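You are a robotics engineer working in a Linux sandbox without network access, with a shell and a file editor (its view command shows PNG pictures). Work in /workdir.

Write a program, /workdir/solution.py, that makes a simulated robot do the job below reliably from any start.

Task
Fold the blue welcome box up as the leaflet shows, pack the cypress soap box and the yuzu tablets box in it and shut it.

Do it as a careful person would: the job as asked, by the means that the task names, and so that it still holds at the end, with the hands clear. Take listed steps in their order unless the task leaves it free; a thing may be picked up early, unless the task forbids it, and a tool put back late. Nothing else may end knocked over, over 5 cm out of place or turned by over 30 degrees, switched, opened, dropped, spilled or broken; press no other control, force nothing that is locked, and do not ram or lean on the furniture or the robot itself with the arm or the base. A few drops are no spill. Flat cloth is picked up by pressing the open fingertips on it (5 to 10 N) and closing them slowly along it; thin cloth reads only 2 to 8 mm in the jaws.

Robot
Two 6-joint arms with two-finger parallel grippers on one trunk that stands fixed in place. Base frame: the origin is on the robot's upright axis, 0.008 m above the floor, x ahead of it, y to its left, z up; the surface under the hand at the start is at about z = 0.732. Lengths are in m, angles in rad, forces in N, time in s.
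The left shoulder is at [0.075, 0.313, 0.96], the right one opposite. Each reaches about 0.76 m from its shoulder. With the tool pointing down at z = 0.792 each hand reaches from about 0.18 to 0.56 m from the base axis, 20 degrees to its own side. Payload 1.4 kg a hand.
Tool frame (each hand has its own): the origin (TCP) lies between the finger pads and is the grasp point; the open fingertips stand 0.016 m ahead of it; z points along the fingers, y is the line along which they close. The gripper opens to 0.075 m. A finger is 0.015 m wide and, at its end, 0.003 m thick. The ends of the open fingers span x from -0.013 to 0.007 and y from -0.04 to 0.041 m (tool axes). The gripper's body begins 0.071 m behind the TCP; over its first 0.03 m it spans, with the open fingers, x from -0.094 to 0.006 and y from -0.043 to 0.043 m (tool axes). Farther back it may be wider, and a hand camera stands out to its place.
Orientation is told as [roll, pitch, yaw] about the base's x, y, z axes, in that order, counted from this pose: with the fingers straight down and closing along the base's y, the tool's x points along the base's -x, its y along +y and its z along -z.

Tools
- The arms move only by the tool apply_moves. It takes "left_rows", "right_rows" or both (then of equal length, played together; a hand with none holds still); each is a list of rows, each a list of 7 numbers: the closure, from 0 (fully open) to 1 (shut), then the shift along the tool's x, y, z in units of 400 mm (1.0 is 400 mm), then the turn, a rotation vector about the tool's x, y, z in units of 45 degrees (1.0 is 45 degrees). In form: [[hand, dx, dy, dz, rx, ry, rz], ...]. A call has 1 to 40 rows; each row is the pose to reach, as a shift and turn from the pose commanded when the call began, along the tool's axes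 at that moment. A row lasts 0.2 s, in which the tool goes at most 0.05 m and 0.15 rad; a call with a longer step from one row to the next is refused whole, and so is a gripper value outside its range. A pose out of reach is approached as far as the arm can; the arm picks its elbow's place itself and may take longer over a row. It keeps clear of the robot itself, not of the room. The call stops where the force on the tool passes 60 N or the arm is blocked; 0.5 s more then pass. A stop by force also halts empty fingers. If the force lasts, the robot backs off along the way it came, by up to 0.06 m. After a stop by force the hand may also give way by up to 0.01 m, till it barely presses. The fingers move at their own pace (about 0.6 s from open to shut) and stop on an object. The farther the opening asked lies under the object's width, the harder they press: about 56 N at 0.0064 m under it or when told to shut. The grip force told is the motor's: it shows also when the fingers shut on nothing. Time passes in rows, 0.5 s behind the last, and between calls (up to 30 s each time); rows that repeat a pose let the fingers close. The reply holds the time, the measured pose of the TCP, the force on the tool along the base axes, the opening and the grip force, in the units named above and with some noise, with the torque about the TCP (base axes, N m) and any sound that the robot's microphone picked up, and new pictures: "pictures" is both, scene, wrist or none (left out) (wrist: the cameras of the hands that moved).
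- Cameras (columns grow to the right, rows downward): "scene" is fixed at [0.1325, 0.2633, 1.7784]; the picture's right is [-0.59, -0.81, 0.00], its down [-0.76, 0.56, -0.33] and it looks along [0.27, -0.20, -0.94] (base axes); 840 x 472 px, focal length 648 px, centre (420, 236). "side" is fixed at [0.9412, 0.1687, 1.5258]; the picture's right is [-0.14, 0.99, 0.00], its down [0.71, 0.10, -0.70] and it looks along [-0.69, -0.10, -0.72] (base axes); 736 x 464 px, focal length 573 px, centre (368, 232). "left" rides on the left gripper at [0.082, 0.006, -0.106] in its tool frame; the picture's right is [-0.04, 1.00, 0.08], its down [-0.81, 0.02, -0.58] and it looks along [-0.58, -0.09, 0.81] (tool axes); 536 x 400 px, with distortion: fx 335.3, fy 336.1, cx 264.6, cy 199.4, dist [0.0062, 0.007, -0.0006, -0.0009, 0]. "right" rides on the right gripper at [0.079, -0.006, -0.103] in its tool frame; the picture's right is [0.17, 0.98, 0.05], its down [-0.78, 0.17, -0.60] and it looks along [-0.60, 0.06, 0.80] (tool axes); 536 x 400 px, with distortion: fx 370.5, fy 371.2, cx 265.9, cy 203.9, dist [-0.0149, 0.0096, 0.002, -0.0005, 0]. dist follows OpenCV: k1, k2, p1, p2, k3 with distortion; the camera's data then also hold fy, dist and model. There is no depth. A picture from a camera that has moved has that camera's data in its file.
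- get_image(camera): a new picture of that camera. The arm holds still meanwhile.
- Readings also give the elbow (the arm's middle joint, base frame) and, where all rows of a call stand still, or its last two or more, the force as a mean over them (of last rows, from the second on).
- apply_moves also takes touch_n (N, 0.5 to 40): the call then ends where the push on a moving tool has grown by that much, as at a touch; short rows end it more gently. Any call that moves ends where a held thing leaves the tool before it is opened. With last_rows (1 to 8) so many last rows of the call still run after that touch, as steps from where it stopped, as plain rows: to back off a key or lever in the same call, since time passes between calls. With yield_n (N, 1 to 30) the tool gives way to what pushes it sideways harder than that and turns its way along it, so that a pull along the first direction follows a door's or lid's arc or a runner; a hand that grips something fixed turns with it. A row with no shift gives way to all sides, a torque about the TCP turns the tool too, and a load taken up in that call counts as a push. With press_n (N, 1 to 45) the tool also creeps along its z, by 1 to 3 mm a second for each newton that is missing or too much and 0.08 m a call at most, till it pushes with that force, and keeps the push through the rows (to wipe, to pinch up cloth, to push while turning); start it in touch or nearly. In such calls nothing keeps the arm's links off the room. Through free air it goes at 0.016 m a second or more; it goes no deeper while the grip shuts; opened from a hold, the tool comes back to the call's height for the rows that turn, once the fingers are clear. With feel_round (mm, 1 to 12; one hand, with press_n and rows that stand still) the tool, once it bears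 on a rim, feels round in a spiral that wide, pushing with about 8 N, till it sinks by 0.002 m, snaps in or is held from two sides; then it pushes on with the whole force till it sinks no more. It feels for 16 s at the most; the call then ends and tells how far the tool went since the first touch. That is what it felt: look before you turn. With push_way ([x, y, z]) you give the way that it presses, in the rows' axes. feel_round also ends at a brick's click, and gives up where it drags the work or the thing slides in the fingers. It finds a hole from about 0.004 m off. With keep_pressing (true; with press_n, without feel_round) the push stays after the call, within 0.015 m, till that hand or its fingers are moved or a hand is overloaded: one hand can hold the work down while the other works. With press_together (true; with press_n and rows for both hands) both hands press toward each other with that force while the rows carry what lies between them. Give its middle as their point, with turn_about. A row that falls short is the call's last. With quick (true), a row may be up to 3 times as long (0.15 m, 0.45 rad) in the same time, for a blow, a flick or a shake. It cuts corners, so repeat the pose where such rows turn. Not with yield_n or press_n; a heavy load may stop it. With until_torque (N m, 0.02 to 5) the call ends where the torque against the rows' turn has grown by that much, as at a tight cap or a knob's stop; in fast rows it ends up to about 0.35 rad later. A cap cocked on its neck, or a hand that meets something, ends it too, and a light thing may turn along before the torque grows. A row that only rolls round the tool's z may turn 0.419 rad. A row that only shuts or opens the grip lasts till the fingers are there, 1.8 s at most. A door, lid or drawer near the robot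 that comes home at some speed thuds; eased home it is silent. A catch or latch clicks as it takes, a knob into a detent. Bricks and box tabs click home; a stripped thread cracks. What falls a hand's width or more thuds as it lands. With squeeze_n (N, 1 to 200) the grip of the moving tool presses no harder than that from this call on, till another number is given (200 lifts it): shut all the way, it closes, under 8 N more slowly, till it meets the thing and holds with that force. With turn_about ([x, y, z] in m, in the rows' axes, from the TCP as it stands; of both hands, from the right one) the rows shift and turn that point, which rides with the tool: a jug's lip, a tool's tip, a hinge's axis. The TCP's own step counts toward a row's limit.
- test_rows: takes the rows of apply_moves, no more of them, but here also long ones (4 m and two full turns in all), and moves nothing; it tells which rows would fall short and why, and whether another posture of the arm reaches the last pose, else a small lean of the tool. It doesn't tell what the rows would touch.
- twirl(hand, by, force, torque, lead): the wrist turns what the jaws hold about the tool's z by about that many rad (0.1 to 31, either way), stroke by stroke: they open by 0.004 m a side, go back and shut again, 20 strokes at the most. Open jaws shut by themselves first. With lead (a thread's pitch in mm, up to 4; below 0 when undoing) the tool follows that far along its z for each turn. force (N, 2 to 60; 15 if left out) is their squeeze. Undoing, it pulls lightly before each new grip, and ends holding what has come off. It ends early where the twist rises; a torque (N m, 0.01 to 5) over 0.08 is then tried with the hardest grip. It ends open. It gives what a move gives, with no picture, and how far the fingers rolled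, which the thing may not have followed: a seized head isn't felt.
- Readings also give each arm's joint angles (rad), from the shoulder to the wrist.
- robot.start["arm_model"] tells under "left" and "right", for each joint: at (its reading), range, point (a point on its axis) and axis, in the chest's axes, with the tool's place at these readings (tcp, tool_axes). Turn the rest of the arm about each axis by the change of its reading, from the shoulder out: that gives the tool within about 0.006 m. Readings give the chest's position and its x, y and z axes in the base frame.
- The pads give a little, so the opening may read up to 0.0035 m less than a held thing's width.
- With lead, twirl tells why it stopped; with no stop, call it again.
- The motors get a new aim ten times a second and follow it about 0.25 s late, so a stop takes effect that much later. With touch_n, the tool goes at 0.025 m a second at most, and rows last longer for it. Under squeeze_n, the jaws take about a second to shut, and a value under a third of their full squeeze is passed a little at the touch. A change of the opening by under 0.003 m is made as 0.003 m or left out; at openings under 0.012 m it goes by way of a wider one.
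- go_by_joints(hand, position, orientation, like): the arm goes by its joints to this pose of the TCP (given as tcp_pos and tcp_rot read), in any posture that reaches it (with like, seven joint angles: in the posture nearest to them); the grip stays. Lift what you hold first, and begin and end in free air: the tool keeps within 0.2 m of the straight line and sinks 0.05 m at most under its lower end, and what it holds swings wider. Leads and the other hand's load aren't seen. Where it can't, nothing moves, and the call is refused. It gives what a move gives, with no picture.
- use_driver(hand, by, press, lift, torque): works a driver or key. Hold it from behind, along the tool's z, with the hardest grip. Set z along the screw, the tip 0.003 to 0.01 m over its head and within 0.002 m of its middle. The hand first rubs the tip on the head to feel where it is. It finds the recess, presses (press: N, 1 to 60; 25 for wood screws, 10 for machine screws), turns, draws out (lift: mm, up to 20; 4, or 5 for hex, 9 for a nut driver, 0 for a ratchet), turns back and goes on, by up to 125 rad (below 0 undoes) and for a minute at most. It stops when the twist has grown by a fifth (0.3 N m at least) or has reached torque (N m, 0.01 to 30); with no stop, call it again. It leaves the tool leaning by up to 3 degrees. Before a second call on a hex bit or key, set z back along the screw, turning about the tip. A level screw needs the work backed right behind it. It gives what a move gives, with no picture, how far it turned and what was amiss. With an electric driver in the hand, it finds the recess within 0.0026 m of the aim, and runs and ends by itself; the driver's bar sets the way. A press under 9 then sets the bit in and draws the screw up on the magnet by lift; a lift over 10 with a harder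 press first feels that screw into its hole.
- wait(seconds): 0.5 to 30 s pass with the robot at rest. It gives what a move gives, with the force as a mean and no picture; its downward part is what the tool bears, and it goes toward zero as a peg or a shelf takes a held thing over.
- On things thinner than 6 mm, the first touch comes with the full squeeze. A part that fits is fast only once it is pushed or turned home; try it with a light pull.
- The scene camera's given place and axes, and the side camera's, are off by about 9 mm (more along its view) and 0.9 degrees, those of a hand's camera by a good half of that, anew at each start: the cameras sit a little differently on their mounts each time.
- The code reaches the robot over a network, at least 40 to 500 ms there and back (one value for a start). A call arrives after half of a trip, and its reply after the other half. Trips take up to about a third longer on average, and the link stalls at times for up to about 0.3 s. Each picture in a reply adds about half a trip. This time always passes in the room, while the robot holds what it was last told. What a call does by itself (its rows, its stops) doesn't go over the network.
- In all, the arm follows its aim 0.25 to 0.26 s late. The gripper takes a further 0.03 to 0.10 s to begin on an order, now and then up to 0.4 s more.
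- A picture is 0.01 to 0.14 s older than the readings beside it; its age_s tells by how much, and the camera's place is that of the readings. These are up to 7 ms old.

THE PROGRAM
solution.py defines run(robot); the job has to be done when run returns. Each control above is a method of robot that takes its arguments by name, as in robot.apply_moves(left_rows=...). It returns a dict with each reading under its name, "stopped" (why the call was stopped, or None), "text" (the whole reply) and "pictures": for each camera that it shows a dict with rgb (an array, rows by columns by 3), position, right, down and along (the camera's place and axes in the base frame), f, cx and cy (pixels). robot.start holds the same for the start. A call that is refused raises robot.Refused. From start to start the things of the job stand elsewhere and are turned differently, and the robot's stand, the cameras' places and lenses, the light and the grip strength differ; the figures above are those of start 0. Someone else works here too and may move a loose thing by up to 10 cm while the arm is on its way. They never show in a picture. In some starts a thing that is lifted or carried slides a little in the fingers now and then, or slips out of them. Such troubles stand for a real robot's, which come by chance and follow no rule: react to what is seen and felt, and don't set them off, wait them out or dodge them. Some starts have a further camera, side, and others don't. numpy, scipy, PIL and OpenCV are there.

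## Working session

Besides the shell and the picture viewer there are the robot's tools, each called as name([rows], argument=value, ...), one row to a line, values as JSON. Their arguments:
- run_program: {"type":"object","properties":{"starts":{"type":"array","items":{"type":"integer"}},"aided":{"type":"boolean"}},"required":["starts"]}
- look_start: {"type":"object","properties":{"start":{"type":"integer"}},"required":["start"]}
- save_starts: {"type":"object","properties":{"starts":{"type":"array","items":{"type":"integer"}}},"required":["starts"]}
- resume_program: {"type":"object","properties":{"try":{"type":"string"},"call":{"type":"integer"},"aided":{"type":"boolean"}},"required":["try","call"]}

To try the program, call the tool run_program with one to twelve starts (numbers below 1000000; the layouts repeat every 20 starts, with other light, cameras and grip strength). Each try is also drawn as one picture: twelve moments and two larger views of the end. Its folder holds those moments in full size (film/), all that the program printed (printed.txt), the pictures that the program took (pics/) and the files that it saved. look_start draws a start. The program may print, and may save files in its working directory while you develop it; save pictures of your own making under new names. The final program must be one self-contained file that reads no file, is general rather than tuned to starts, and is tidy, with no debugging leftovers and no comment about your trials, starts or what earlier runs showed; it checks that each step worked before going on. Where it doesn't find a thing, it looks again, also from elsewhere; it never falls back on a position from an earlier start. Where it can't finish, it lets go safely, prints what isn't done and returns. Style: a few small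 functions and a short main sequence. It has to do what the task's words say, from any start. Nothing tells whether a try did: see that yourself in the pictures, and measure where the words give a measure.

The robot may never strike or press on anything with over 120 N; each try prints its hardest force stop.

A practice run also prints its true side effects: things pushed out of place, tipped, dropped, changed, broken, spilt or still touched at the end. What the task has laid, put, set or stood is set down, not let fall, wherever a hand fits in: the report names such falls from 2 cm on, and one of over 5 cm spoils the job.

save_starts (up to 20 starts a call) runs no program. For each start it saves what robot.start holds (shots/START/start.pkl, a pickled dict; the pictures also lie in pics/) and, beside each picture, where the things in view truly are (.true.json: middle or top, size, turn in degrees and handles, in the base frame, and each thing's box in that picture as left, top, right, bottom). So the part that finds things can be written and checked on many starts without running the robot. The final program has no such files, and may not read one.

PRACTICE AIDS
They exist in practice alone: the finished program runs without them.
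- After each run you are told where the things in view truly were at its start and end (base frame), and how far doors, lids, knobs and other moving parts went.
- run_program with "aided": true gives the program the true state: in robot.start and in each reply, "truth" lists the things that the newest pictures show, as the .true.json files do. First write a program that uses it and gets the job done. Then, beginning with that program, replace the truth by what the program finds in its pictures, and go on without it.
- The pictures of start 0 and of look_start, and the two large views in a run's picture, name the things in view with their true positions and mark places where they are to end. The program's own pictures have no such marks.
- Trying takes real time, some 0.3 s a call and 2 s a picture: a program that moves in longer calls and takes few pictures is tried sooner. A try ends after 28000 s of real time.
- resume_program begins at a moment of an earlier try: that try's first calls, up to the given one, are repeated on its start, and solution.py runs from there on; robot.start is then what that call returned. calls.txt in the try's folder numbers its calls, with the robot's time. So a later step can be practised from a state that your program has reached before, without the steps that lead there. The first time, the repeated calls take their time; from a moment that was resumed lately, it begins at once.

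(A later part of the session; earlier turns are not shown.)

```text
truly, at the start (base frame, m): blue welcome box middle [0.337, 0.101, 0.732], turned -66.0 degrees; cypress soap box middle [0.565, -0.192, 0.74], turned 124.0 degrees; blue welcome box inside top [0.34, 0.103, 0.733], turned -66.0 degrees; yuzu tablets box middle [0.494, 0.434, 0.738], turned 10.0 degrees; blue pyjama top middle [0.518, 0.754, 0.764], its own corners (two of the hem, then the upper outer ends) [[0.564, 0.663, 0.734], [0.553, 0.754, 0.732], [0.579, 0.832, 0.734], [0.429, 0.706, 0.731]], the middle of its top edge [0.464, 0.841, 0.741], 23% lying open; blue welcome box left inner wall middle [0.261, 0.271, 0.732], turned to -0.0 degrees (shut 90.0, open 0.0); blue welcome box left wall top middle [0.274, 0.242, 0.732], turned to -0.0 degrees (shut 90.0, open 0.0); blue welcome box left back ear middle [0.363, 0.236, 0.732], turned to 0.0 degrees (shut 90.0, open 0.0); blue welcome box right inner wall middle [0.413, -0.069, 0.732], turned to -0.0 degrees (shut 90.0, open 0.0); blue welcome box left lid wing middle [0.441, 0.26, 0.732], turned to 0.0 degrees (shut 90.0, open 0.0); blue welcome box left outer wall middle [0.287, 0.213, 0.732], turned to -0.0 degrees (shut 90.0, open 0.0)
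truly, at the end (base frame, m): blue welcome box middle [0.376, -0.009, 0.732], turned -89.0 degrees; cypress soap box middle [0.388, -0.011, 0.743], turned -89.0 degrees; blue welcome box inside top [0.38, -0.009, 0.733], turned -89.0 degrees; yuzu tablets box middle [0.39, -0.012, 0.76], turned -89.0 degrees; blue welcome box right wall top middle [0.377, -0.099, 0.79], turned to 92.3 degrees (shut 90.0, open 0.0); blue welcome box left wall top middle [0.375, 0.082, 0.79], turned to 93.7 degrees (shut 90.0, open 0.0); blue welcome box right front ear middle [0.348, -0.099, 0.76], turned to 89.4 degrees (shut 90.0, open 0.0); blue welcome box left front ear middle [0.346, 0.081, 0.76], turned to 89.4 degrees (shut 90.0, open 0.0); blue welcome box right outer wall middle [0.377, -0.102, 0.761], turned to 89.5 degrees (shut 90.0, open 0.0); blue welcome box left outer wall middle [0.375, 0.085, 0.761], turned to 89.5 degrees (shut 90.0, open 0.0); blue welcome box right inner wall middle [0.377, -0.095, 0.761], turned to 87.0 degrees (shut 90.0, open 0.0); blue welcome box right lid wing middle [0.378, -0.09, 0.767], turned to 91.6 degrees (shut 90.0, open 0.0); blue welcome box left lid wing middle [0.376, 0.074, 0.767], turned to 89.5 degrees (shut 90.0, open 0.0); blue welcome box left inner wall middle [0.375, 0.078, 0.761], turned to 85.6 degrees (shut 90.0, open 0.0); blue welcome box right back ear middle [0.405, -0.098, 0.759], turned to 89.5 degrees (shut 90.0, open 0.0); blue welcome box left back ear middle [0.403, 0.082, 0.759], turned to 89.5 degrees (shut 90.0, open 0.0)
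truly, parts that move: blue welcome box left inner wall turns from 90 (shut) to 0 (open) degrees: -0 at the start, -0 to 112.1 on the way, 85.6 at the end; blue welcome box left wall top turns from 90 (shut) to 0 (open) degrees: -0 at the start, -0 to 99.6 on the way, 93.7 at the end; blue welcome box left back ear turns from 90 (shut) to 0 (open) degrees: 0 at the start, -15.5 to 148.3 on the way, 89.5 at the end; blue welcome box right inner wall turns from 90 (shut) to 0 (open) degrees: -0 at the start, -0 to 112.7 on the way, 87 at the end; blue welcome box left lid wing turns from 90 (shut) to 0 (open) degrees: 0 at the start, 0 to 159.2 on the way, 89.5 at the end; blue welcome box left outer wall turns from 90 (shut) to 0 (open) degrees: -0 at the start, -0 to 90.5 on the way, 89.5 at the end; blue welcome box left front ear turns from 90 (shut) to 0 (open) degrees: -0 at the start, -15.9 to 148.7 on the way, 89.4 at the end; blue welcome box back wall turns from 90 (shut) to 0 (open) degrees: -0 at the start, -0 to 144.3 on the way, 91.2 at the end
DONE 1902 s

start 316: the program ran to its end; ended at 1156 s after 603 calls; force stops 0; side effects: none; picture: runs/114_start316/film.png
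truly, at the start (base frame, m): blue welcome box middle [0.377, -0.097, 0.743], turned -82.0 degrees; cypress soap box middle [0.551, -0.262, 0.751], turned -16.0 degrees; blue welcome box inside top [0.381, -0.097, 0.745], turned -82.0 degrees; yuzu tablets box middle [0.511, 0.31, 0.75], turned 84.0 degrees; blue welcome box left inner wall middle [0.352, 0.087, 0.743], turned to -0.0 degrees (shut 90.0, open 0.0); blue welcome box left front ear middle [0.284, 0.003, 0.743], turned to -0.0 degrees (shut 90.0, open 0.0); blue welcome box left wall top middle [0.356, 0.056, 0.743], turned to -0.0 degrees (shut 90.0, open 0.0); blue welcome box left outer wall middle [0.36, 0.024, 0.743], turned to -0.0 degrees (shut 90.0, open 0.0); blue welcome box left back ear middle [0.44, 0.025, 0.743], turned to 0.0 degrees (shut 90.0, open 0.0); blue welcome box front wall middle [0.298, -0.108, 0.743], turned to 0.0 degrees (shut 90.0, open 0.0); blue welcome box right inner wall middle [0.403, -0.282, 0.743], turned to -0.0 degrees (shut 90.0, open 0.0); blue welcome box back wall middle [0.457, -0.086, 0.743], turned to -0.0 degrees (shut 90.0, open 0.0); blue welcome box left lid wing middle [0.521, 0.027, 0.743], turned to 0.0 degrees (shut 90.0, open 0.0); blue welcome box right front ear middle [0.315, -0.219, 0.743], turned to -0.0 degrees (shut 90.0, open 0.0); blue welcome box right wall top middle [0.399, -0.251, 0.743], turned to -0.0 degrees (shut 90.0, open 0.0); blue welcome box right outer wall middle [0.394, -0.218, 0.743], turned to -0.0 degrees (shut 90.0, open 0.0)
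truly, at the end (base frame, m): blue welcome box middle [0.38, 0.005, 0.743], turned -90.0 degrees; cypress soap box middle [0.391, 0.004, 0.754], turned 91.0 degrees; blue welcome box inside top [0.384, 0.005, 0.745], turned -90.0 degrees; yuzu tablets box middle [0.392, 0.0, 0.771], turned -89.0 degrees; blue welcome box right wall top middle [0.38, -0.086, 0.801], turned to 93.1 degrees (shut 90.0, open 0.0); blue welcome box left wall top middle [0.379, 0.095, 0.801], turned to 94.1 degrees (shut 90.0, open 0.0); blue welcome box left front ear middle [0.35, 0.095, 0.771], turned to 89.4 degrees (shut 90.0, open 0.0); blue welcome box right outer wall middle [0.38, -0.089, 0.773], turned to 89.5 degrees (shut 90.0, open 0.0); blue welcome box left outer wall middle [0.379, 0.098, 0.773], turned to 89.5 degrees (shut 90.0, open 0.0); blue welcome box right inner wall middle [0.38, -0.082, 0.773], turned to 86.1 degrees (shut 90.0, open 0.0); blue welcome box right lid wing middle [0.381, -0.076, 0.778], turned to 92.4 degrees (shut 90.0, open 0.0); blue welcome box left inner wall middle [0.379, 0.091, 0.773], turned to 85.2 degrees (shut 90.0, open 0.0); blue welcome box left lid wing middle [0.38, 0.086, 0.778], turned to 91.8 degrees (shut 90.0, open 0.0); blue welcome box right back ear middle [0.408, -0.085, 0.77], turned to 89.5 degrees (shut 90.0, open 0.0); blue welcome box left back ear middle [0.408, 0.095, 0.77], turned to 89.5 degrees (shut 90.0, open 0.0); blue welcome box front wall middle [0.328, 0.005, 0.772], turned to 89.2 degrees (shut 90.0, open 0.0)
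truly, parts that move: blue welcome box left inner wall turns from 90 (shut) to 0 (open) degrees: -0 at the start, -0 to 111.9 on the way, 85.2 at the end; blue welcome box left front ear turns from 90 (shut) to 0 (open) degrees: -0 at the start, -12.4 to 153.1 on the way, 89.4 at the end; blue welcome box left wall top turns from 90 (shut) to 0 (open) degrees: -0 at the start, -0 to 99.6 on the way, 94.1 at the end; blue welcome box left outer wall turns from 90 (shut) to 0 (open) degrees: -0 at the start, -0 to 90.4 on the way, 89.5 at the end; blue welcome box left back ear turns from 90 (shut) to 0 (open) degrees: 0 at the start, -14.4 to 148 on the way, 89.5 at the end; blue welcome box front wall turns from 90 (shut) to 0 (open) degrees: 0 at the start, 0 to 142.6 on the way, 89.2 at the end; blue welcome box right inner wall turns from 90 (shut) to 0 (open) degrees: -0 at the start, -0 to 110.6 on the way, 86.1 at the end; blue welcome box back wall turns from 90 (shut) to 0 (open) degrees: -0 at the start, -0 to 143.4 on the way, 91.2 at the end
DONE 1717 s
```

```bash
cd /workdir && cp keep/sol_103.py solution.py; python3 dev/sum.py 114; grep -n "roll_side" runs/114_start310/trace.txt | head -3; awk '$2>=375' runs/114_start310/trace.txt | cut -c1-260
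```

```text
114_start301 slide pry=19 back=45 slide pry=14 back=77 front=87 press=87 ear=84 ear=88 ear=88 ear=87 roll=77 [272 ! draw_down+8 right hand : row 1 (row 1: robot's body; short by 0.013 m and 0.035 rad)] seat=95 roll=94 seat=94 put_in put_in wing=93 wing=93 close_lid=92 [599 DONE]
114_start303 set_aside slide pry=18 slide back=43 slide pry=16 back=76 front=83 press=81 ear=85 ear=90 slide ear=85 ear=91 roll=93 seat=93 roll=82 [346 e1,0,0 lo71-36] [358 ! draw_down+8 left hand : row 2 (row 2: robot's body; short by 0.017 m and 0.052 rad)] seat=92 put_in put_in wing=93 wing=90 close_lid=86 [588 DONE]
114_start305 set_aside slide pry=16 back=44 [105 ! hold+4 right hand : row 7 (row 7: robot's body; short by 0.009 m and 0.035 rad)] slide pry=15 back=77 front=85 press=84 ear=84 ear=87 ear=86 ear=86 roll=88 seat=92 roll=84 seat=95 put_in put_in [641 TROUBLE a small box is not in the jaws] 652:put_in wing=92 wing=94 close_lid=92 [849 DONE]
114_start307 set_aside slide pry=11 225:pry=17 slide back=44 slide pry=11 291:pry=18 back=77 front=86 press=83 ear=84 ear=87 ear=85 ear=86 roll=80 seat=92 roll=85 seat=92 put_in put_in wing=92 wing=92 close_lid=91 [701 DONE]
114_start308 slide pry=16 slide back=44 slide pry=14 back=77 front=80 press=86 press=83 ear=70 228:ear=89 slide ear=94 slide ear=84 ear=93 roll=92 seat=94 roll=81 seat=94 put_in put_in wing=91 wing=91 close_lid=92 [573 DONE]
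114_start309 slide pry=16 back=44 slide pry=14 back=77 front=84 press=83 ear=84 ear=86 ear=86 ear=86 roll=87 seat=92 roll=83 seat=95 put_in put_in wing=93 wing=93 close_lid=91 [505 DONE]
114_start310 set_aside slide pry=16 slide back=44 slide pry=11 160:pry=19 slide back=76 front=81 press=82 ear=85 [238 ! fold_ear+10 the right forearm leant on something, up to 15 N] [248 e1,-1,0 lw56-43] slide [263 e1,-1,0 lw56-45] ear=35 [277 e1,-1,0 lw56-34] slide [294 e0,-1,0 lfe35-35 lw56-34] ear=90 [308 e0,-1,0 lw56-34] ear=84 [322 e0,-1,0 lw56-36] ear=89 [336 e0,0,0 lw56-33] roll=89 [343 e0,0,0 lw55-32] [353 e0,0,0 lw55-33] [371 e1,0,1 lw55-33] seat=94 [378 e1,0,0 lw55-32] roll=78 [384 e1,0,1 lw55-32] [392 e1,-1,1 lw55-31 lo69-34] [399 TROUBLE the inner wall does not go down] [404 e2,-1,1 lw76-52] 404:roll=76 [411 e1,0,0 lw76-51] [414 e0,0,0 lw76-51] [418 TROUBLE the inner wall does not go down] [423 e52,-25,0 floor89-90 lw75-50] 423:roll=76 [424 ! grip_front+3 right hand : row 6 (row 6: robot's body; short by 0.022 m and 0.035 rad)] [424 TROUBLE a move has ended early (out of reach)] [429 e52,-19,0 floor89-90 lw75-50] 429:roll=76 [430 ! grip_front+3 right hand : row 6 (row 6: robot's body; short by 0.022 m and 0.035 rad)] [430 TROUBLE a move has ended early (out of reach)] [435 e52,-3,0 floor89-87 lw75-50 lo69+20 li29+61] seat=76 [439 ! draw_down+8 left hand : row 5 (row 5: robot's body; short by 0.006 m and 0.017 rad)] [440 ! draw_down+8 left hand : row 1 (row 1: robot's body; short by 0.017 m and 0.035 rad)] [441 ! draw_down+8 left hand : row 1 (row 1: robot's body; short by 0.014 m and 0.035 rad)] [445 ! seat+8 left hand : row 5 (row 5: robot's body; short by 0.006 m and 0.017 rad)] [450 e48,-6,0 floor90-88 lw75-50] [450 FAILED the box is not to be seen]
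114_start314 set_aside slide pry=17 back=44 slide pry=16 back=77 front=84 press=85 ear=84 ear=87 ear=86 ear=86 roll=87 seat=93 roll=83 seat=92 put_in put_in wing=94 wing=92 close_lid=91 [574 DONE]
114_start315 set_aside slide pry=17 back=42 slide pry=17 back=77 front=85 press=84 ear=85 ear=86 ear=87 ear=86 roll=81 seat=92 roll=89 seat=94 put_in put_in wing=90 wing=92 close_lid=91 [678 DONE]
114_start316 slide pry=17 slide back=43 slide pry=14 back=77 front=84 slide press=83 ear=85 ear=88 ear=85 ear=87 roll=93 seat=93 roll=82 seat=92 put_in put_in wing=92 wing=92 close_lid=91 [603 DONE]
114_start326 [17 ! survey+10 left hand : row 10 (row 10: robot's body; short by 0.02 m and 0.122 rad)] [58 spot 0.83@396,503 e3,0,-1 | 0.56@437,-126 e1,-1,0] set_aside slide pry=19 back=41 [124 ! hold+4 right hand : row 8 (row 8: robot's body; short by 0.014 m and 0.052 rad)] slide pry=20 back=77 front=85 press=85 ear=85 ear=88 ear=86 ear=88 roll=86 seat=92 roll=81 [331 e0,-2,0 lo71-37] seat=95 put_in put_in wing=93 wing=92 close_lid=92 [636 DONE]
114_start362 set_aside slide pry=18 back=45 slide pry=17 back=76 front=84 press=84 ear=86 ear=86 ear=85 ear=86 roll=93 seat=94 roll=85 [308 e0,0,0 lo70-35] seat=95 put_in [347 TROUBLE a small box is not in the jaws] 358:put_in put_in wing=91 wing=91 close_lid=92 [581 DONE]
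272:0 336 roll_side right
284:1 349 roll_side+8 back=93 lid=3 rbe=87 rw=6|box -4,5,1| r 38,100,129 e4,2,0
285:1 350 roll_side+9 back=82 lid=1 rw=2|box -4,5,1| r 118,212,134 e-2,2,-1
1 375 park+2 |box 3,2,0| l -106,226,175 e-1,1,0 r -104,224,175 e1,-1,0
0 378   look 385,0,1 e1,0,0 lw55-32 ro90+0 rt94-3 ri86+5
0 378 roll_side left
1 379 grip_front+3 || r -51,45,26 e2,0,1
1 380 grip_front+4 || r -51,46,24 e1,1,-1 w2
1 381 grip_front+5 || r -52,45,24 e1,0,-1 w2
1 382 grip_front+9 || r -52,46,23 e1,1,-2 w2
0 384   look 388,1,1 e1,0,1 lw55-32
1 385 lift_side+3 floor=2|box -8,-4,0| l -16,244,10 e1,1,1 r -60,50,57 e-4,4,-4 w2
1 386 lift_side+4 |box -8,-4,0| l -17,203,8 e0,0,-1
1 387 lift_side+5 lo=16 lt=8 li=8|box -5,-1,-1| l -18,194,34 e-1,-1,0 r -59,48,22 e-3,1,-3 w2
1 388 lift_side+6 floor=0 lbe=87 lo=69 lt=7 li=6|box -5,-1,-1| l -18,149,88 e-1,1,0
1 389 lift_side+7 lt=1 li=1|box -5,-1,-1| l -18,215,119 e-1,1,-4
1 390 roll_side+10 lbe=85|box -5,0,-1| l -104,225,176 e1,0,1
0 392   look 384,0,1 e1,-1,1 back88+1 lw55-31 lo69-34 lt1-1 li1-1
1 393 turn_side_over+4 lo=33|| l -15,202,15 e2,1,1
1 394 turn_side_over+5 lbe=89 lo=84 lt=5 li=4 lw=77|| l -18,134,99 e-1,4,1
1 395 turn_side_over+6 lo=90 lt=72 li=12 lw=87|| l -17,84,69 e7,1,4
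1 396 turn_side_over+7 lt=99 lw=80|| l -16,87,49 e8,1,5
1 397 turn_side_over+8 li=25|box 0,3,-1| l -17,79,44 e6,2,7
1 398 ! turn_side_over+14 stopped in row 4 (left hand): the held thing left the tool; the commanded pose is now the measured one
1 398 turn_side_over+14 li=45 lw=75|box 2,3,-1| l -14,86,45 e8,3,29 w22
1 399 turn_side_over+14 front=87|box 12,-4,-3| l -2,76,36 e20,-7,20 r -44,49,22 e7,3,-3 w2
0 399 TROUBLE the inner wall does not go down
1 400 retreat+13 floor=26 front=88 lo=84 lt=84 li=34 lw=77|box -8,16,-9| l 0,77,125 e-1,1,-5 r -40,50,127 e-1,1,-3
1 401 park+2 floor=0 lo=69 lt=78 li=28|box 0,-13,-17| l -107,224,171 e-2,-1,-4 r -108,224,175 e-3,-1,0
0 404   look 387,-14,-15 e2,-1,1 lw76-52 lo69-0 lt78-25 li28+30
0 404 roll_side left
1 405 grip_front+3 || r -52,49,24 e2,4,-1
1 406 grip_front+4 || r -50,47,24 e3,2,-1 w2
1 407 grip_front+5 || r -50,47,24 e3,2,-1 w2
1 408 grip_front+8 |box -5,1,0| r -56,47,24 e-3,2,-1 w2
1 409 grip_front+9 |box -5,2,0| r -56,48,23 e-3,3,-2 w2
0 411   look 376,2,0 e1,0,0 lw76-51 lt78-25 li28+30
1 412 roll_side+10 || l -105,224,172 e0,-1,-3
0 414   look 375,2,0 e0,0,0 back89+1 lw76-51 lo69+0 lt78-23 li28+32
1 415 turn_side_over+10 || l -21,154,71 e1,-1,0
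1 416 turn_side_over+11 lo=87 lt=70 li=25 lw=81|| l -22,71,72 e-1,3,-3
1 417 turn_side_over+12 lt=92 li=40 lw=78|box 8,-4,-2| l -22,76,40 e2,-1,3
1 418 turn_side_over+14 front=86 lo=90 lt=99 li=49 lw=75|box 17,-5,-3| l -9,77,33 e12,-6,17
0 418 TROUBLE the inner wall does not go down
1 419 retreat+13 floor=30 front=88 lo=86 lt=87 li=37|box -13,12,-13| l -16,79,126 e-2,0,-4 r -45,49,125 e-1,1,-5
1 420 park+2 floor=89 lo=69 lt=76 li=29|box -145,52,-42| l -108,225,172 e-3,0,-3 r -105,223,176 e0,-2,1
0 423   look 252,-1,-42 e52,-25,0 floor89-90 front88-5 lw75-50 lo69-4 lt76-21 li29+31
0 423 roll_side left
0 424 ! grip_front+3 right hand : row 6 (row 6: the arm would meet the robot's body; short by 0.022 m and 0.035 rad)
1 424 grip_front+3 |box -52,25,0| r -5,107,130 e52,62,105 w36
0 424 TROUBLE a move has ended early (out of reach)
1 425 retreat+13 |box -52,25,0| l -108,225,172 e-1,0,-1 r -204,78,129 e-1,2,-1
1 426 park+2 |box -52,25,0| l -107,225,172 e-2,0,-3 r -106,229,174 e-1,4,-1
0 429   look 256,4,-42 e52,-19,0 floor89-90 front88-5 lw75-50 lo69+3 lt76-21 li29+31
0 429 roll_side left
0 430 ! grip_front+3 right hand : row 6 (row 6: the arm would meet the robot's body; short by 0.022 m and 0.035 rad)
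1 430 grip_front+3 |box -52,19,0| r -6,113,130 e51,68,105 w36
0 430 TROUBLE a move has ended early (out of reach)
1 431 retreat+13 |box -52,19,0| l -107,224,169 e-1,0,-3 r -207,78,131 e-3,2,1
1 432 park+2 |box -52,19,0| l -106,225,171 e-1,0,-4 r -109,228,176 e-4,3,1
0 435   look 266,16,-42 e52,-3,0 floor89-87 front88-8 lw75-50 lo69+20 lt76+14 li29+61
0 435 seat left
1 436 seat+3 |box -6,-61,-1| l -20,89,12 e2,-1,-2
1 437 draw_down+2 |box -6,-61,-1| l -24,89,12 e-2,-1,-5
1 438 draw_down+5 |box -6,-61,-1| l -24,89,14 e-2,-1,-3
0 439 ! draw_down+8 left hand : row 5 (row 5: the arm would meet the robot's body; short by 0.006 m and 0.017 rad)
1 439 draw_down+8 |box -6,-61,-1| l -39,85,0 e-17,-5,-10
0 440 ! draw_down+8 left hand : row 1 (row 1: the arm would meet the robot's body; short by 0.017 m and 0.035 rad)
1 440 draw_down+8 |box -6,-61,-1| l -39,85,0 e-17,-5,-10
0 441 ! draw_down+8 left hand : row 1 (row 1: the arm would meet the robot's body; short by 0.014 m and 0.035 rad)
1 441 draw_down+8 |box -6,-61,-1| l -39,85,0 e-17,-5,-10
1 442 draw_down+9 |box -6,-61,-1| l -26,88,7 e-4,-2,-5
1 443 draw_down+10 |box -6,-61,-1| l -104,223,169 e1,-2,-6
1 444 seat+7 |box -6,-61,-1| l -7,87,69 e3,0,-1
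0 445 ! seat+8 left hand : row 5 (row 5: the arm would meet the robot's body; short by 0.006 m and 0.017 rad)
1 445 seat+8 |box -6,-61,-1| l -78,80,14 e-68,-7,-47
1 446 seat+9 |box -6,-61,-1| l -25,148,107 e5,1,-4
1 447 park+2 |box -6,-61,-1| l -104,223,170 e1,-2,-5 r -109,228,176 e-4,3,1
0 450   look 252,-63,-43 e48,-6,0 floor90-88 front88-8 lw75-50 lo70-0 lt76-21 li29+31
0 450 FAILED the box is not to be seen
```

View /workdir/runs/114_start310/film.png

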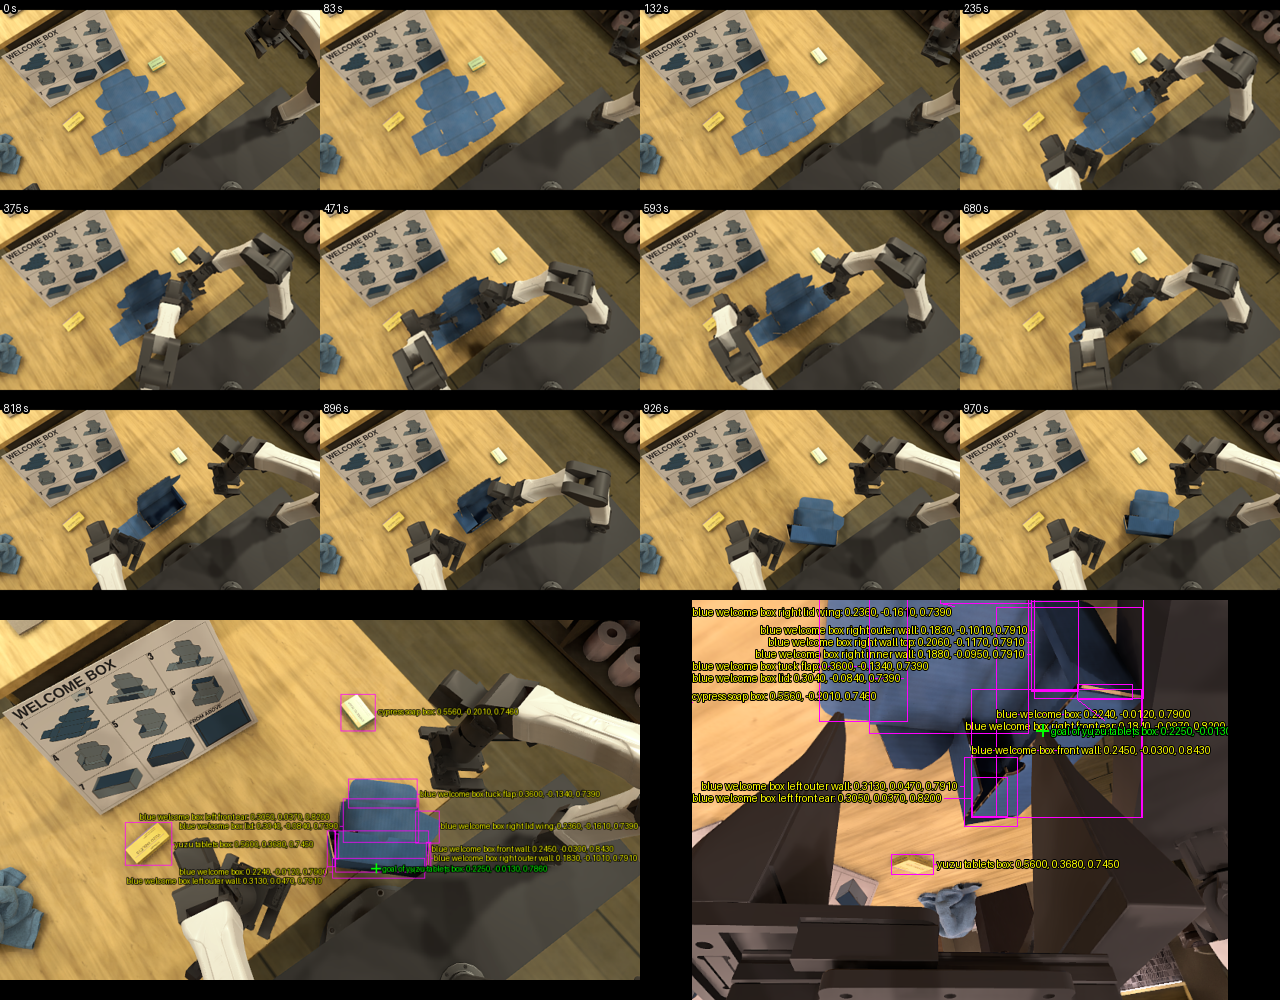

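```bash
cd /workdir && awk '$2>=205 && $2<=310' runs/114_start310/trace.txt | grep -v "slide+2[36]" | cut -c1-220
```

```text
1 205 press_home+7 front=81 lfe=-1 rfe=-1|box 8,10,-2| l -107,226,177 e-2,1,2 r -4,162,1 e-4,-3,-6
1 206 let_go+1 |box 2,9,-1| r -1,214,117 e-1,-1,-1
1 207 park+2 |box 2,9,-1| l -104,225,177 e1,0,2 r -106,224,175 e-1,-1,0
1 211 park+2 |box 2,9,-1| l 11,214,176 e1,-1,1 r 9,216,175 e-1,1,0
1 214 park+2 |box 2,9,-1| l -106,226,175 e-1,1,0 r -104,226,177 e1,1,2
0 214   look 386,24,0 e0,-1,1 front81+0 back76-1 lfe-1+1 lbe-1-0 rfe-1-0 rbe-1+1
0 214 press_wall left 1
1 215 hold+3 || r 0,164,22 e0,-1,4
1 216 hold+4 || r -8,169,0 e-8,4,-7
1 217 press_wall+3 || l 149,18,50 e-1,-1,2
1 218 press_wall+4 back=131|box 1,4,0| l 27,18,37 e6,-1,-1 r -5,167,1 e-5,2,-6
1 219 press_home+4 back=136|box 1,4,0| l 28,15,29 e17,-4,4 r -3,167,2 e-3,2,-5
1 220 press_home+4 back=137|box 1,4,0| l 25,14,27 e13,-5,1 r -3,167,2 e-3,2,-5
1 221 press_home+4 lbe=-4 rbe=-4|box 1,4,0| l 20,14,23 e9,-5,-3 r -3,166,3 e-3,1,-4
1 222 press_home+4 back=140|box 1,4,0| l 19,14,22 e8,-5,-4 r -3,166,3 e-3,1,-4
1 223 press_home+4 lbe=-6 rbe=-6|box 1,4,0| l 19,14,22 e8,-5,-4 r -3,166,3 e-3,1,-4
1 224 press_home+4 |box 1,4,0| l 19,14,22 e7,-5,-4 r -3,166,3 e-3,1,-4
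1 225 press_home+7 back=82 rbe=-1|box -4,9,0| l -105,224,175 e0,-1,0 r -11,162,1 e-11,-3,-7
1 226 let_go+1 |box -1,9,0| r -2,218,117 e-2,3,0
1 227 park+2 lbe=-1|box -1,9,0| l -104,225,175 e1,0,0 r -104,226,176 e1,1,1
1 231 park+2 |box -1,9,0| l 10,215,177 e0,0,2 r 9,216,175 e-1,1,0
1 234 park+2 |box -1,9,0| l -105,225,176 e0,0,1 r -104,227,175 e1,2,0
0 234   look 385,33,0 e0,0,0 front81+0 back82-1 lfe-1+0 lbe-1-0 rfe-1-0 rbe-1+1
0 234 fold_ear left back
1 235 hold+3 || r 1,35,24 e-2,3,0
1 236 hold+4 front=78|box 3,11,-2| r -2,34,2 e-5,2,-10
1 237 fold_ear+9 lbe=3|box 3,13,-1| l 90,122,24 e13,4,10
0 238 ! fold_ear+10 the right forearm leant on something, up to 15 N
1 238 fold_ear+10 front=75 back=85 lbe=149 lw=99|box 6,8,-1| l 36,64,23 e2,4,2
1 239 fold_ear+11 back=80 lbe=85|box 6,11,-1| l -104,225,175 e1,0,0
1 240 let_go+1 lw=56|box 0,9,0| r 3,84,119 e0,3,-3
1 241 park+2 |box 0,9,0| l -104,227,176 e1,2,1 r -106,228,173 e-1,3,-2
1 245 park+2 |box 0,9,0| l 9,215,177 e-1,0,2 r 8,216,175 e-2,1,0
1 248 park+2 |box 0,9,0| l -105,226,175 e0,1,0 r -104,225,176 e1,0,1
0 248   look 385,41,0 e1,-1,0 front75+0 back80+1 lfe-1+0 lbe85+0 lw56-43 rfe-1-0 rbe-1+0
0 248 slide 
1 249 slide+22 || l 23,271,4.5 e2,2,2 r 69,154,4.7 e2,1,2
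1 255 slide+28 |box -8,-12,0| l 12,273,81.2 e-1,0,-1 r 52,195,81.0 e-1,-2,-2
1 256 park+2 |box -8,-12,0| l -102,224,178 e3,-1,3 r -105,227,173 e0,2,-2
1 260 park+2 |box -8,-12,0| l 11,213,175 e1,-2,0 r 9,215,175 e-1,0,0
1 263 park+2 |box -8,-12,0| l -106,225,175 e-1,0,0 r -103,226,175 e2,1,0
0 263   look 378,28,0 e1,-1,0 front75+0 back80+0 lfe-1+1 lbe85+1 lw56-45 rfe-1-0 rbe-1-0
0 263 fold_ear left front
1 264 hold+3 || r 2,32,24 e-1,0,0
1 265 hold+4 |box 5,17,-1| r 0,27,2 e-3,-5,-10
1 266 fold_ear+9 |box 5,18,-1| l -77,119,10 e1,2,-1
1 267 fold_ear+10 front=79 lfe=65|box 18,1,-7| l -29,96,21 e8,36,-2
1 268 fold_ear+11 lfe=35|box 19,8,-7| l -104,225,176 e1,0,1
1 269 let_go+1 |box 9,4,-6| r 1,82,122 e-2,0,-1
1 270 park+2 |box 9,4,-6| l -105,225,176 e0,0,1 r -107,226,176 e-2,1,1
1 274 park+2 |box 9,4,-6| l 9,215,175 e-1,0,0 r 8,215,177 e-2,0,2
1 277 park+2 |box 9,4,-6| l -103,224,175 e2,-1,0 r -105,224,174 e0,-1,-1
0 277   look 387,31,-6 e1,-1,0 front78+0 back79+0 lfe35-0 lbe85+0 lw56-34 rfe-1-0 rbe-1+1
0 277 slide 
1 278 slide+22 || l 92,219,4.0 e3,1,1 r -73,156,3.5 e1,0,1
1 286 slide+28 |box -6,-2,7| l 48,250,80.2 e-1,-2,-3 r -56,191,81.3 e-4,-1,-1
1 287 park+2 |box -6,-2,7| l -106,226,175 e-1,1,0 r -104,225,176 e1,0,1
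1 291 park+2 |box -6,-2,7| l 10,216,176 e0,1,1 r 10,216,177 e0,1,2
1 294 park+2 |box -6,-2,7| l -105,224,175 e0,-1,0 r -105,225,176 e0,0,1
0 294   look 382,29,1 e0,-1,0 front78+0 back79-0 lfe35-35 lbe85+0 lw56-34 rfe-1-0 rbe-1+0
0 294 fold_ear left front
1 295 hold+3 || r 4,32,25 e0,1,2
1 296 hold+4 front=76|box 5,13,-1| r 0,30,3 e-3,-1,-10
1 297 fold_ear+9 |box 5,15,-1| l -77,117,12 e1,-1,-1
1 298 fold_ear+10 lfe=157|box 6,16,-1| l -30,57,26 e5,-2,4
1 299 fold_ear+11 front=73 lfe=90|box 5,16,-1| l -104,225,176 e1,0,1
1 300 let_go+1 |box 3,10,-1| r 1,81,121 e-2,0,-1
1 301 park+2 |box 3,10,-1| l -105,225,175 e0,0,0 r -107,225,173 e-2,0,-2
1 305 park+2 |box 3,10,-1| l 12,215,176 e2,0,1 r 8,214,175 e-2,-1,0
1 308 park+2 |box 3,10,-1| l -102,226,176 e3,1,1 r -105,226,177 e0,1,2
0 308   look 385,39,0 e0,-1,0 front73+0 back78+1 lfe90-0 lbe85-0 lw56-34 rfe-1+0 rbe-1+0
0 308 fold_ear right back
1 309 hold+3 || l 4,32,23 e1,0,0
1 310 hold+4 || l -8,33,1 e-12,1,-12
```

```bash
cd /workdir && awk '$2>=205 && $2<=300' runs/114_start308/trace.txt | grep -v "slide+2[36]" | cut -c1-220; cat dev/g3.py | head -60
```

```text
1 205 press_home+7 back=83 rbe=-1|box -2,4,0| l -103,225,174 e2,0,-1 r -8,167,1 e-8,2,-6
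1 206 let_go+1 |box -1,7,0| r -3,213,114 e-3,-2,-3
1 207 park+2 lbe=-1|box -1,7,0| l -104,226,175 e1,1,0 r -106,224,175 e-1,-1,0
1 211 park+2 |box -1,7,0| l 10,217,176 e0,2,1 r 10,213,176 e0,-2,1
1 214 park+2 |box -1,7,0| l -104,225,176 e1,0,1 r -103,227,175 e2,2,0
0 214   look 383,24,-1 e0,0,0 front86+1 back83-1 lfe-4-0 lbe-1+1 rfe-4-0 rbe-1+0
0 214 fold_ear left back
1 215 hold+3 || r 3,34,24 e-1,2,0
1 216 hold+4 front=81|box 2,10,-2| r 0,34,3 e-3,2,-10
1 217 fold_ear+9 lbe=3|box 2,12,-2| l 90,123,23 e13,5,9
1 218 fold_ear+10 back=73 lid=-1 lbe=148|box 1,14,-1| l 30,55,23 e-4,-5,2
1 219 fold_ear+11 back=77 lbe=70|box 3,15,-2| l -104,225,174 e1,0,-1
1 220 let_go+1 |box 1,12,-1| r 1,83,121 e-2,1,-2
1 221 park+2 |box 1,12,-1| l -105,225,175 e0,0,0 r -106,225,175 e-1,0,0
1 225 park+2 |box 1,12,-1| l 9,215,175 e-1,0,0 r 8,215,176 e-2,0,1
1 228 park+2 |box 1,12,-1| l -103,226,174 e2,1,-1 r -105,226,175 e0,1,0
0 228   look 384,35,-2 e0,-1,0 front80+0 back77-1 lfe-4-0 lbe70-0 rfe-4-0 rbe-1+0
0 228 fold_ear left back
1 229 hold+3 || r 1,33,24 e-2,2,0
1 230 hold+4 front=79|box 1,8,-1| r -2,36,3 e-5,4,-10
1 231 fold_ear+9 |box 2,9,-1| l 80,118,14 e2,0,2
1 232 fold_ear+10 back=75 lbe=150|box 2,10,-1| l 33,54,25 e-3,-5,3
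1 233 fold_ear+11 lbe=89|box 2,10,-1| l -103,226,174 e2,1,-1
1 234 let_go+1 |box 0,9,-1| r 1,81,120 e-2,-1,-3
1 235 park+2 |box 0,9,-1| l -104,226,175 e1,1,0 r -107,223,175 e-2,-2,0
1 239 park+2 |box 0,9,-1| l 11,214,175 e1,-1,0 r 9,214,175 e-1,-1,0
1 242 park+2 |box 0,9,-1| l -105,225,174 e0,0,-1 r -106,226,175 e-1,1,0
0 242   look 384,44,-3 e0,0,0 front79+0 back75-1 lfe-4-1 lbe89-2 rfe-4+0 rbe-1+1
0 242 slide 
1 243 slide+22 || l 81,235,5.1 e4,1,2 r -67,149,4.7 e1,2,2
1 250 slide+28 |box -2,-4,3| l 51,246,78.8 e0,-1,-4 r -52,196,80.1 e0,0,-3
1 251 park+2 |box -2,-4,3| l -104,225,173 e1,0,-2 r -103,225,175 e2,0,0
1 255 park+2 |box -2,-4,3| l 11,215,175 e1,0,0 r 10,213,176 e0,-2,1
1 258 park+2 |box -2,-4,3| l -104,226,174 e1,1,-1 r -103,225,177 e2,0,2
0 258   look 383,40,0 e0,0,0 front79+0 back75-0 lfe-4-0 lbe89+1 rfe-4-0 rbe-1-1
0 258 fold_ear left front
1 259 hold+3 || r 1,32,25 e-2,0,2
1 260 hold+4 front=77|box 4,11,-1| r -2,33,2 e-5,1,-10
1 261 fold_ear+9 |box 5,12,-1| l -76,117,13 e1,0,0
1 262 fold_ear+10 lfe=163|box 8,12,-3| l -29,56,25 e6,-4,3
1 263 fold_ear+11 lfe=94|box 8,12,-3| l -103,225,175 e2,0,0
1 264 let_go+1 |box 5,9,-3| r 2,81,120 e-1,0,-3
1 265 park+2 |box 5,9,-3| l -104,226,175 e1,1,0 r -105,225,173 e0,0,-2
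1 269 park+2 |box 5,9,-3| l 10,215,174 e0,0,-1 r 10,214,176 e0,-1,1
1 272 park+2 |box 5,9,-3| l -104,224,174 e1,-1,-1 r -104,225,175 e1,0,0
0 272   look 387,48,-3 e0,-1,0 front77+1 back75-1 lfe94-0 lbe89-2 rfe-4-0 rbe-1+0
0 272 slide 
1 273 slide+22 || l 36,277,4.1 e3,3,1 r -61,144,4.5 e1,1,2
1 280 slide+28 |box -6,-20,4| l 10,272,80.1 e-1,-1,-3 r -54,196,79.8 e-1,0,-3
1 281 park+2 |box -6,-20,4| l -103,225,175 e2,0,0 r -105,225,174 e0,0,-1
1 285 park+2 |box -6,-20,4| l 10,215,176 e0,0,1 r 7,215,177 e-3,0,2
1 288 park+2 |box -6,-20,4| l -104,224,174 e1,-1,-1 r -104,225,175 e1,0,0
0 288   look 380,28,1 e0,-1,0 front77+0 back75-0 lfe94-1 lbe89-0 rfe-4-0 rbe-1-0
0 288 fold_ear right back
1 289 hold+3 || l 4,32,26 e1,0,2
1 290 hold+4 |box 3,-4,0| l -3,37,2 e-6,5,-10
1 291 fold_ear+9 |box 3,-4,0| r 91,122,22 e13,4,11
1 292 fold_ear+10 back=73 rbe=146|box 3,-4,0| r 31,54,26 e-6,-5,3
1 293 fold_ear+11 rbe=84|box 3,-5,0| r -104,226,175 e1,1,0
1 294 let_go+1 |box 3,-6,0| l 3,80,121 e0,-1,-1
1 295 park+2 |box 3,-6,0| l -105,225,174 e0,0,-1 r -104,225,176 e1,0,1
1 299 park+2 |box 3,-6,0| l 9,214,175 e-1,-1,0 r 10,215,175 e0,0,0
exec(open('/workdir/dev/pre.py').read())
from scipy.spatial import ConvexHull
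def boxp(x,y,z): return np.array([(a,b,c) for a in x for b in y for c in z],float)
def cyl(a,b,r):
    a,b=np.array(a,float),np.array(b,float); d=(b-a)/norm(b-a); u=np.cross(d,[.3,.5,.81]); u/=norm(u); v=np.cross(d,u)
    return np.array([e+r*(u*np.cos(t)+v*np.sin(t)) for e in(a,b) for t in np.arange(10)*np.pi/5])
def hand_parts(w):
    P=[]
    for s in(1,-1):
        sec=[(0,-5,1.7),(26,-31,6),(45,-50,14.5),(54,-62,18.5),(66,-90,23.7),(82,-90,23.7)]
        for a,b in zip(sec,sec[1:]): P.append(np.vstack([boxp((x,6.5),(s*w/2,s*(w/2+t)),(-h,)) for h,x,t in(a,b)]))
    return P+[boxp((-94,6),(-41,41),(-84,-104)),cyl((-44,0,-104),(-44,0,-215),29),boxp((-20,90),(-4,4),(-131,-139)),boxp((75,105),(-18,18),(-118,-150))]
def arm_parts(arm,q,w):
    arm.q=q; tip=arm.tip(); _,p,ax=arm.forward(q+arm.offsets+arm.bend(q)); p=carry(arm.base,p); a=arm.base[:3,:3]@ax[4]; c=carry(tip,(-44,0,-186)); a=a*np.sign(a@(p[4]-c))
    return [carry(tip,x) for x in hand_parts(w)]+[cyl(c+30*a,c+92*a,31),cyl(c,p[3],28),cyl(p[3],p[2],28)]
def box_parts(B,folds):
    M=panel_poses(folds)
    return {k:carry(B@M[k],np.vstack([v[3]+[0,0,1.5],v[3]-[0,0,1.5]])) for k,v in PANELS.items()}
def draw(parts,az,el,size=(400,330),sc=.95,ctr=(10,0,85),text=''):
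    R=(rz(az)@ry(el)); d,r,u=R[:,0],-R[:,1],R[:,2]; W,H=size
    im=np.full((H,W,3),235,np.uint8); zb=np.full((H,W),1e9)
    for pts,col in parts:
        q=np.stack([(pts-ctr)@r*sc+W/2,H/2-(pts-ctr)@u*sc,(pts-ctr)@d],1); h=ConvexHull(q)
        for tri,eq in zip(h.simplices,h.equations):
            if eq[2]>-1e-3: continue
            t=q[tri,:2]; x0,y0=np.maximum(t.min(0).astype(int),0); x1,y1=np.minimum(t.max(0).astype(int)+2,(W,H))
            if x1<=x0 or y1<=y0: continue
            m=np.zeros((y1-y0,x1-x0),np.uint8); cv2.fillConvexPoly(m,np.round((t-(x0,y0))*16).astype(np.int32),1,shift=4)
            X,Y=np.meshgrid(np.arange(x0,x1),np.arange(y0,y1)); z=np.clip(-(eq[0]*X+eq[1]*Y+eq[3])/eq[2],q[tri,2].min(),q[tri,2].max()); m=(m>0)&(z<zb[y0:y1,x0:x1])
            zb[y0:y1,x0:x1][m]=z[m]; im[y0:y1,x0:x1][m]=np.array(col)*(.62+.38*(eq[:3]@[-.4,-.6,-.69]))
    e=np.abs(cv2.Laplacian(np.minimum(zb,2000),cv2.CV_64F))>8; im[e]=im[e]*.55
    cv2.putText(im,text,(3,14),0,.45,(0,0,200),1); return im
def scene(arms,qs,ws,B,folds,F=np.eye(4)):
    P=[(carry(inv(F),x),(120,230,150) if h=='left' else (140,170,255)) for h in HANDS for x in arm_parts(arms[h],qs[h],ws[h])]
    for k,x in box_parts(B,folds).items(): P.append((carry(inv(F),x),(255,210,120) if 'ear' in k or 'wing' in k or k=='tuck' else (255,150,90)))
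    return P
VIEWS={'o':(35,30),'p':(-35,30),'f':(0,1),'s':(90,1),'t':(0,89),'l':(-90,1),'b':(150,30)}
A0=Arm(shot(9)[0],'left')
def cloud(x):
    h=ConvexHull(x); E={tuple(sorted((t[i],t[(i+1)%3]))) for t in h.simplices for i in range(3)}
    return np.vstack([np.linspace(x[a],x[b],int(norm(x[a]-x[b])/2)+2) for a,b in E]),h.equations
def dist(a,b):
    return min((p[0]@q[1][:,:3].T+q[1][:,3]).max(1).min() for p,q in((a,b),(b,a)))
PN=['tip']+['fing']*4+['tip']+['fing']*4+['plate','neck','brk','cam','j5','l4','fore']
def check(way,folds,x=380,y=0,lim=5,name='',pic=None):
    a=A0; a.base=pose(p=(-x,-y,-740)); m,e=way
    q,miss=a.command(m,np.zeros(3),np.array([0.,40,80,50,90,0])); H=arm_parts(a,q,e[0]); B=box_parts(np.eye(4),folds); C=[cloud(h) for h in H]; o=[]
    for k,b in B.items():
        cb=cloud(b); d=[dist(c,cb) if norm(h.mean(0)-b.mean(0))<230 else 99 for h,c in zip(H,C)]
        if min(d)<lim: o.append(f'{short(k)}/{PN[np.argmin(d)]} {min(d):.0f}')
    z=[h[:,2].min() for h in H[10:]]; c=carry(m,(-44,0,-94))+(x,0,740); bd=np.hypot(c[0]-145,max(0,c[2]-880))
    print(name,' '.join(o),f'| low {PN[10+np.argmin(z)]} {min(z):.0f}' if min(z)<25 else '',f'| beam {bd:.0f}' if bd<90 else '',f'| MISS {miss:.0f} q {ints(q)}' if miss>.5 else f'| q {ints(q)}' if np.minimum(q-a.range[:,0],a.range[:,1]-q).min()<6 else '')
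    if pic is not None: pic.append([(h,(120,230,150)) for h in H]+[(b,(255,210,120) if 'ear' in k or 'wing' in k or k=='tuck' else (255,150,90)) for k,b in B.items()])
def sheet(P,vs='os',**k):
    cv2.imwrite('/workdir/v/m.png',np.vstack([np.hstack([draw(p,*VIEWS[v],**k) for p in P]) for v in vs]))

def show(run,ns,vs='os',sc=.95,ctr=(10,0,85),cols=4):
    L=load(run); arms={}; O=[]
    for h,v in L['arms'].items(): arms[h]=Arm.__new__(Arm); vars(arms[h]).update(v)
    for e in L['log']:
```

```bash
cd /workdir && cat > dev/ears.py <<'EOF'
import sys,glob,re
for run in sys.argv[1:]:
    for d in sorted(glob.glob(f'runs/{run}_start*')):
        try: L=[l.rstrip().split(' ',2) for l in open(d+'/trace.txt')]
        except FileNotFoundError: continue
        out=[]
        for i,(lv,n,s) in enumerate(L):
            if s.startswith('fold_ear ') and s.endswith('back'):
                t=[x[2] for x in L[i+1:i+9]]
                a=next((x for x in t if x.startswith('fold_ear+') ),'')
                b=[x for x in t if x.startswith('fold_ear+')][1:2]
                box=re.search(r'box ([-\d,]+)',a); e=re.search(r' e([-\d,]+)',a)
                out.append(f"{s.split()[1][0]} box {box.group(1) if box else 0} e {e.group(1) if e else ''} [{a.split('|')[0][11:].strip()}] [{b[0].split('|')[0][11:].strip() if b else ''}]")
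        print(d[5:],' ; '.join(out))
EOF
python3 dev/ears.py 114 111 098
```

```text
114_start301 l box 0 e 7,0,6 [lbe=-8] [back=81 lid=-0 lbe=146] ; r box 0 e 9,3,7 [rbe=-9] [rbe=153]
114_start303 l box 0 e 6,0,5 [lbe=2] [back=74 lid=-0 lbe=148] ; r box 1,-6,0 e 12,4,11 [] [rbe=149]
114_start305 l box 0 e 5,1,6 [lbe=-1] [back=76 lid=-1 lbe=146] ; r box 0 e 11,2,8 [] [rbe=150]
114_start307 l box 0 e 5,1,5 [lbe=2] [back=76 lid=-0 lbe=147] ; r box 0 e 8,2,7 [rbe=1] [rbe=149]
114_start308 l box 2,12,-2 e 13,5,9 [lbe=3] [back=73 lid=-1 lbe=148] ; l box 2,9,-1 e 2,0,2 [] [back=75 lbe=150] ; r box 3,-4,0 e 13,4,11 [] [back=73 rbe=146]
114_start309 l box 0 e 5,0,5 [lbe=2] [back=75 lid=-0 lbe=146] ; r box 0 e 9,1,7 [rbe=1] [rbe=150]
114_start310 l box 3,13,-1 e 13,4,10 [lbe=3] [front=75 back=85 lbe=149 lw=99] ; r box 0 e 6,2,7 [rbe=2] [back=74 rbe=146]
114_start314 l box 0 e 6,2,5 [lbe=-4] [back=77 lid=-0 lbe=145] ; r box 0 e 11,3,9 [] [rbe=150]
114_start315 l box 0 e 4,3,5 [lbe=0] [back=76 lbe=148] ; r box 0 e 10,3,7 [] [lid=-0 rbe=151]
114_start316 l box 0 e 5,1,5 [lbe=2] [back=76 lid=-0 lbe=148] ; r box 0 e 10,3,6 [rbe=1] [rbe=149]
114_start326 l box 0 e 7,-2,5 [lbe=-3] [back=79 lid=-1 lbe=148] ; r box 0 e 9,2,8 [] [back=78 rbe=149]
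114_start362 l box 0 e 6,1,4 [lbe=-1] [back=77 lbe=149] ; r box 0 e 9,3,6 [] [lid=-0 rbe=148]
111_start111 l box 0 e 3,2,6 [lbe=-2] [back=77 lbe=150] ; r box 0 e 10,4,7 [] [lid=-0 rbe=149]
111_start212 l box 0 e 6,1,6 [lbe=-8] [back=82 lid=-0 lbe=149] ; r box 0 e 7,0,7 [rbe=-9] [rbe=153]
111_start213 l box 0 e 5,2,5 [lbe=-4] [back=77 lid=-0 lbe=146] ; r box 0 e 10,5,8 [] [rbe=148]
111_start218 l box 0 e 7,2,5 [lbe=-6] [back=79 lid=-0 lbe=148] ; r box 0 e 10,3,8 [] [rbe=149]
111_start224 l box 0 e 5,3,5 [lbe=-4] [back=77 lbe=146] ; r box 0 e 11,3,8 [] [lid=-1 rbe=149]
111_start231 l box 0 e 7,2,4 [lbe=-2] [back=77 lid=-0 lbe=149] ; r box 0 e 9,5,7 [] [rbe=149]
111_start300 l box 0 e 5,0,4 [lbe=3] [back=75 lid=-0 lbe=147] ; r box 0 e 9,1,8 [rbe=1] [rbe=150]
111_start301 l box 0 e 6,2,6 [lbe=-6] [back=80 lid=-0 lbe=147] ; r box 0 e 10,4,7 [] [rbe=153]
111_start304 l box 0 e 6,2,5 [lbe=-4] [back=81 lbe=147] ; r box 0 e 8,1,7 [rbe=-6] [back=79 lid=-0 rbe=149]
111_start326 
111_start357 l box 0 e 6,3,6 [lbe=-3] [back=77 lbe=149] ; r box 0 e 11,3,7 [] [lid=-1 rbe=149]
111_start362 
098_start48 l box 2,7,-1 e 11,3,8 [lbe=-1] [back=76 lid=-1 lbe=146] ; r box 0 e 17,11,5 [rbe=-22] [back=76 rbe=151]
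098_start53 l box 0 e 6,2,5 [lbe=2] [back=73 lbe=149] ; r box 4,-8,1 e 16,5,12 [] [back=72 rbe=150]
098_start55 l box 0 e 4,2,5 [lbe=2] [back=75 lbe=147] ; r box 0 e 9,2,9 [] [rbe=148]
098_start59 l box 0 e 6,1,5 [lbe=4] [back=77 lid=-0 lbe=148] ; r box 3,-7,0 e 13,5,9 [rbe=2] [rbe=149]
098_start61 l box 0,7,-2 e 9,4,9 [lbe=2] [back=74 lid=-1 lbe=149] ; r box 1,-3,0 e 16,15,6 [rbe=-18] [back=72 rbe=146]
098_start62 l box 0 e 6,2,5 [lbe=-7] [back=78 lbe=147] ; r box 0 e 11,2,7 [] [lid=-0 rbe=148]
098_start63 l box 0 e 3,2,5 [lbe=2] [back=76 lbe=147] ; r box 0 e 10,2,5 [rbe=1] [lid=-0 rbe=149]
098_start66 l box 0 e 4,2,5 [lbe=-6] [back=80 lbe=149] ; r box 0 e 8,1,10 [] [back=77 lid=-0 rbe=149]
098_start70 l box 0 e 6,2,4 [lbe=2] [back=76 lbe=150] ; r box 0 e 8,3,7 [rbe=0] [back=74 lid=-1 rbe=148]
098_start71 l box 0 e 4,2,4 [lbe=3] [back=76 lbe=147] ; r box 0 e 9,3,7 [rbe=1] [lid=-0 rbe=150]
098_start72 l box 0 e 7,4,6 [lbe=2] [back=73 lbe=147] ; r box 0,-3,0 e 10,4,10 [] [lid=-0 rbe=149]
098_start78 l box 1,3,0 e 6,1,5 [lbe=3] [back=77 lid=-1 lbe=147] ; r box 0 e 7,4,6 [rbe=2] [rbe=150]
```

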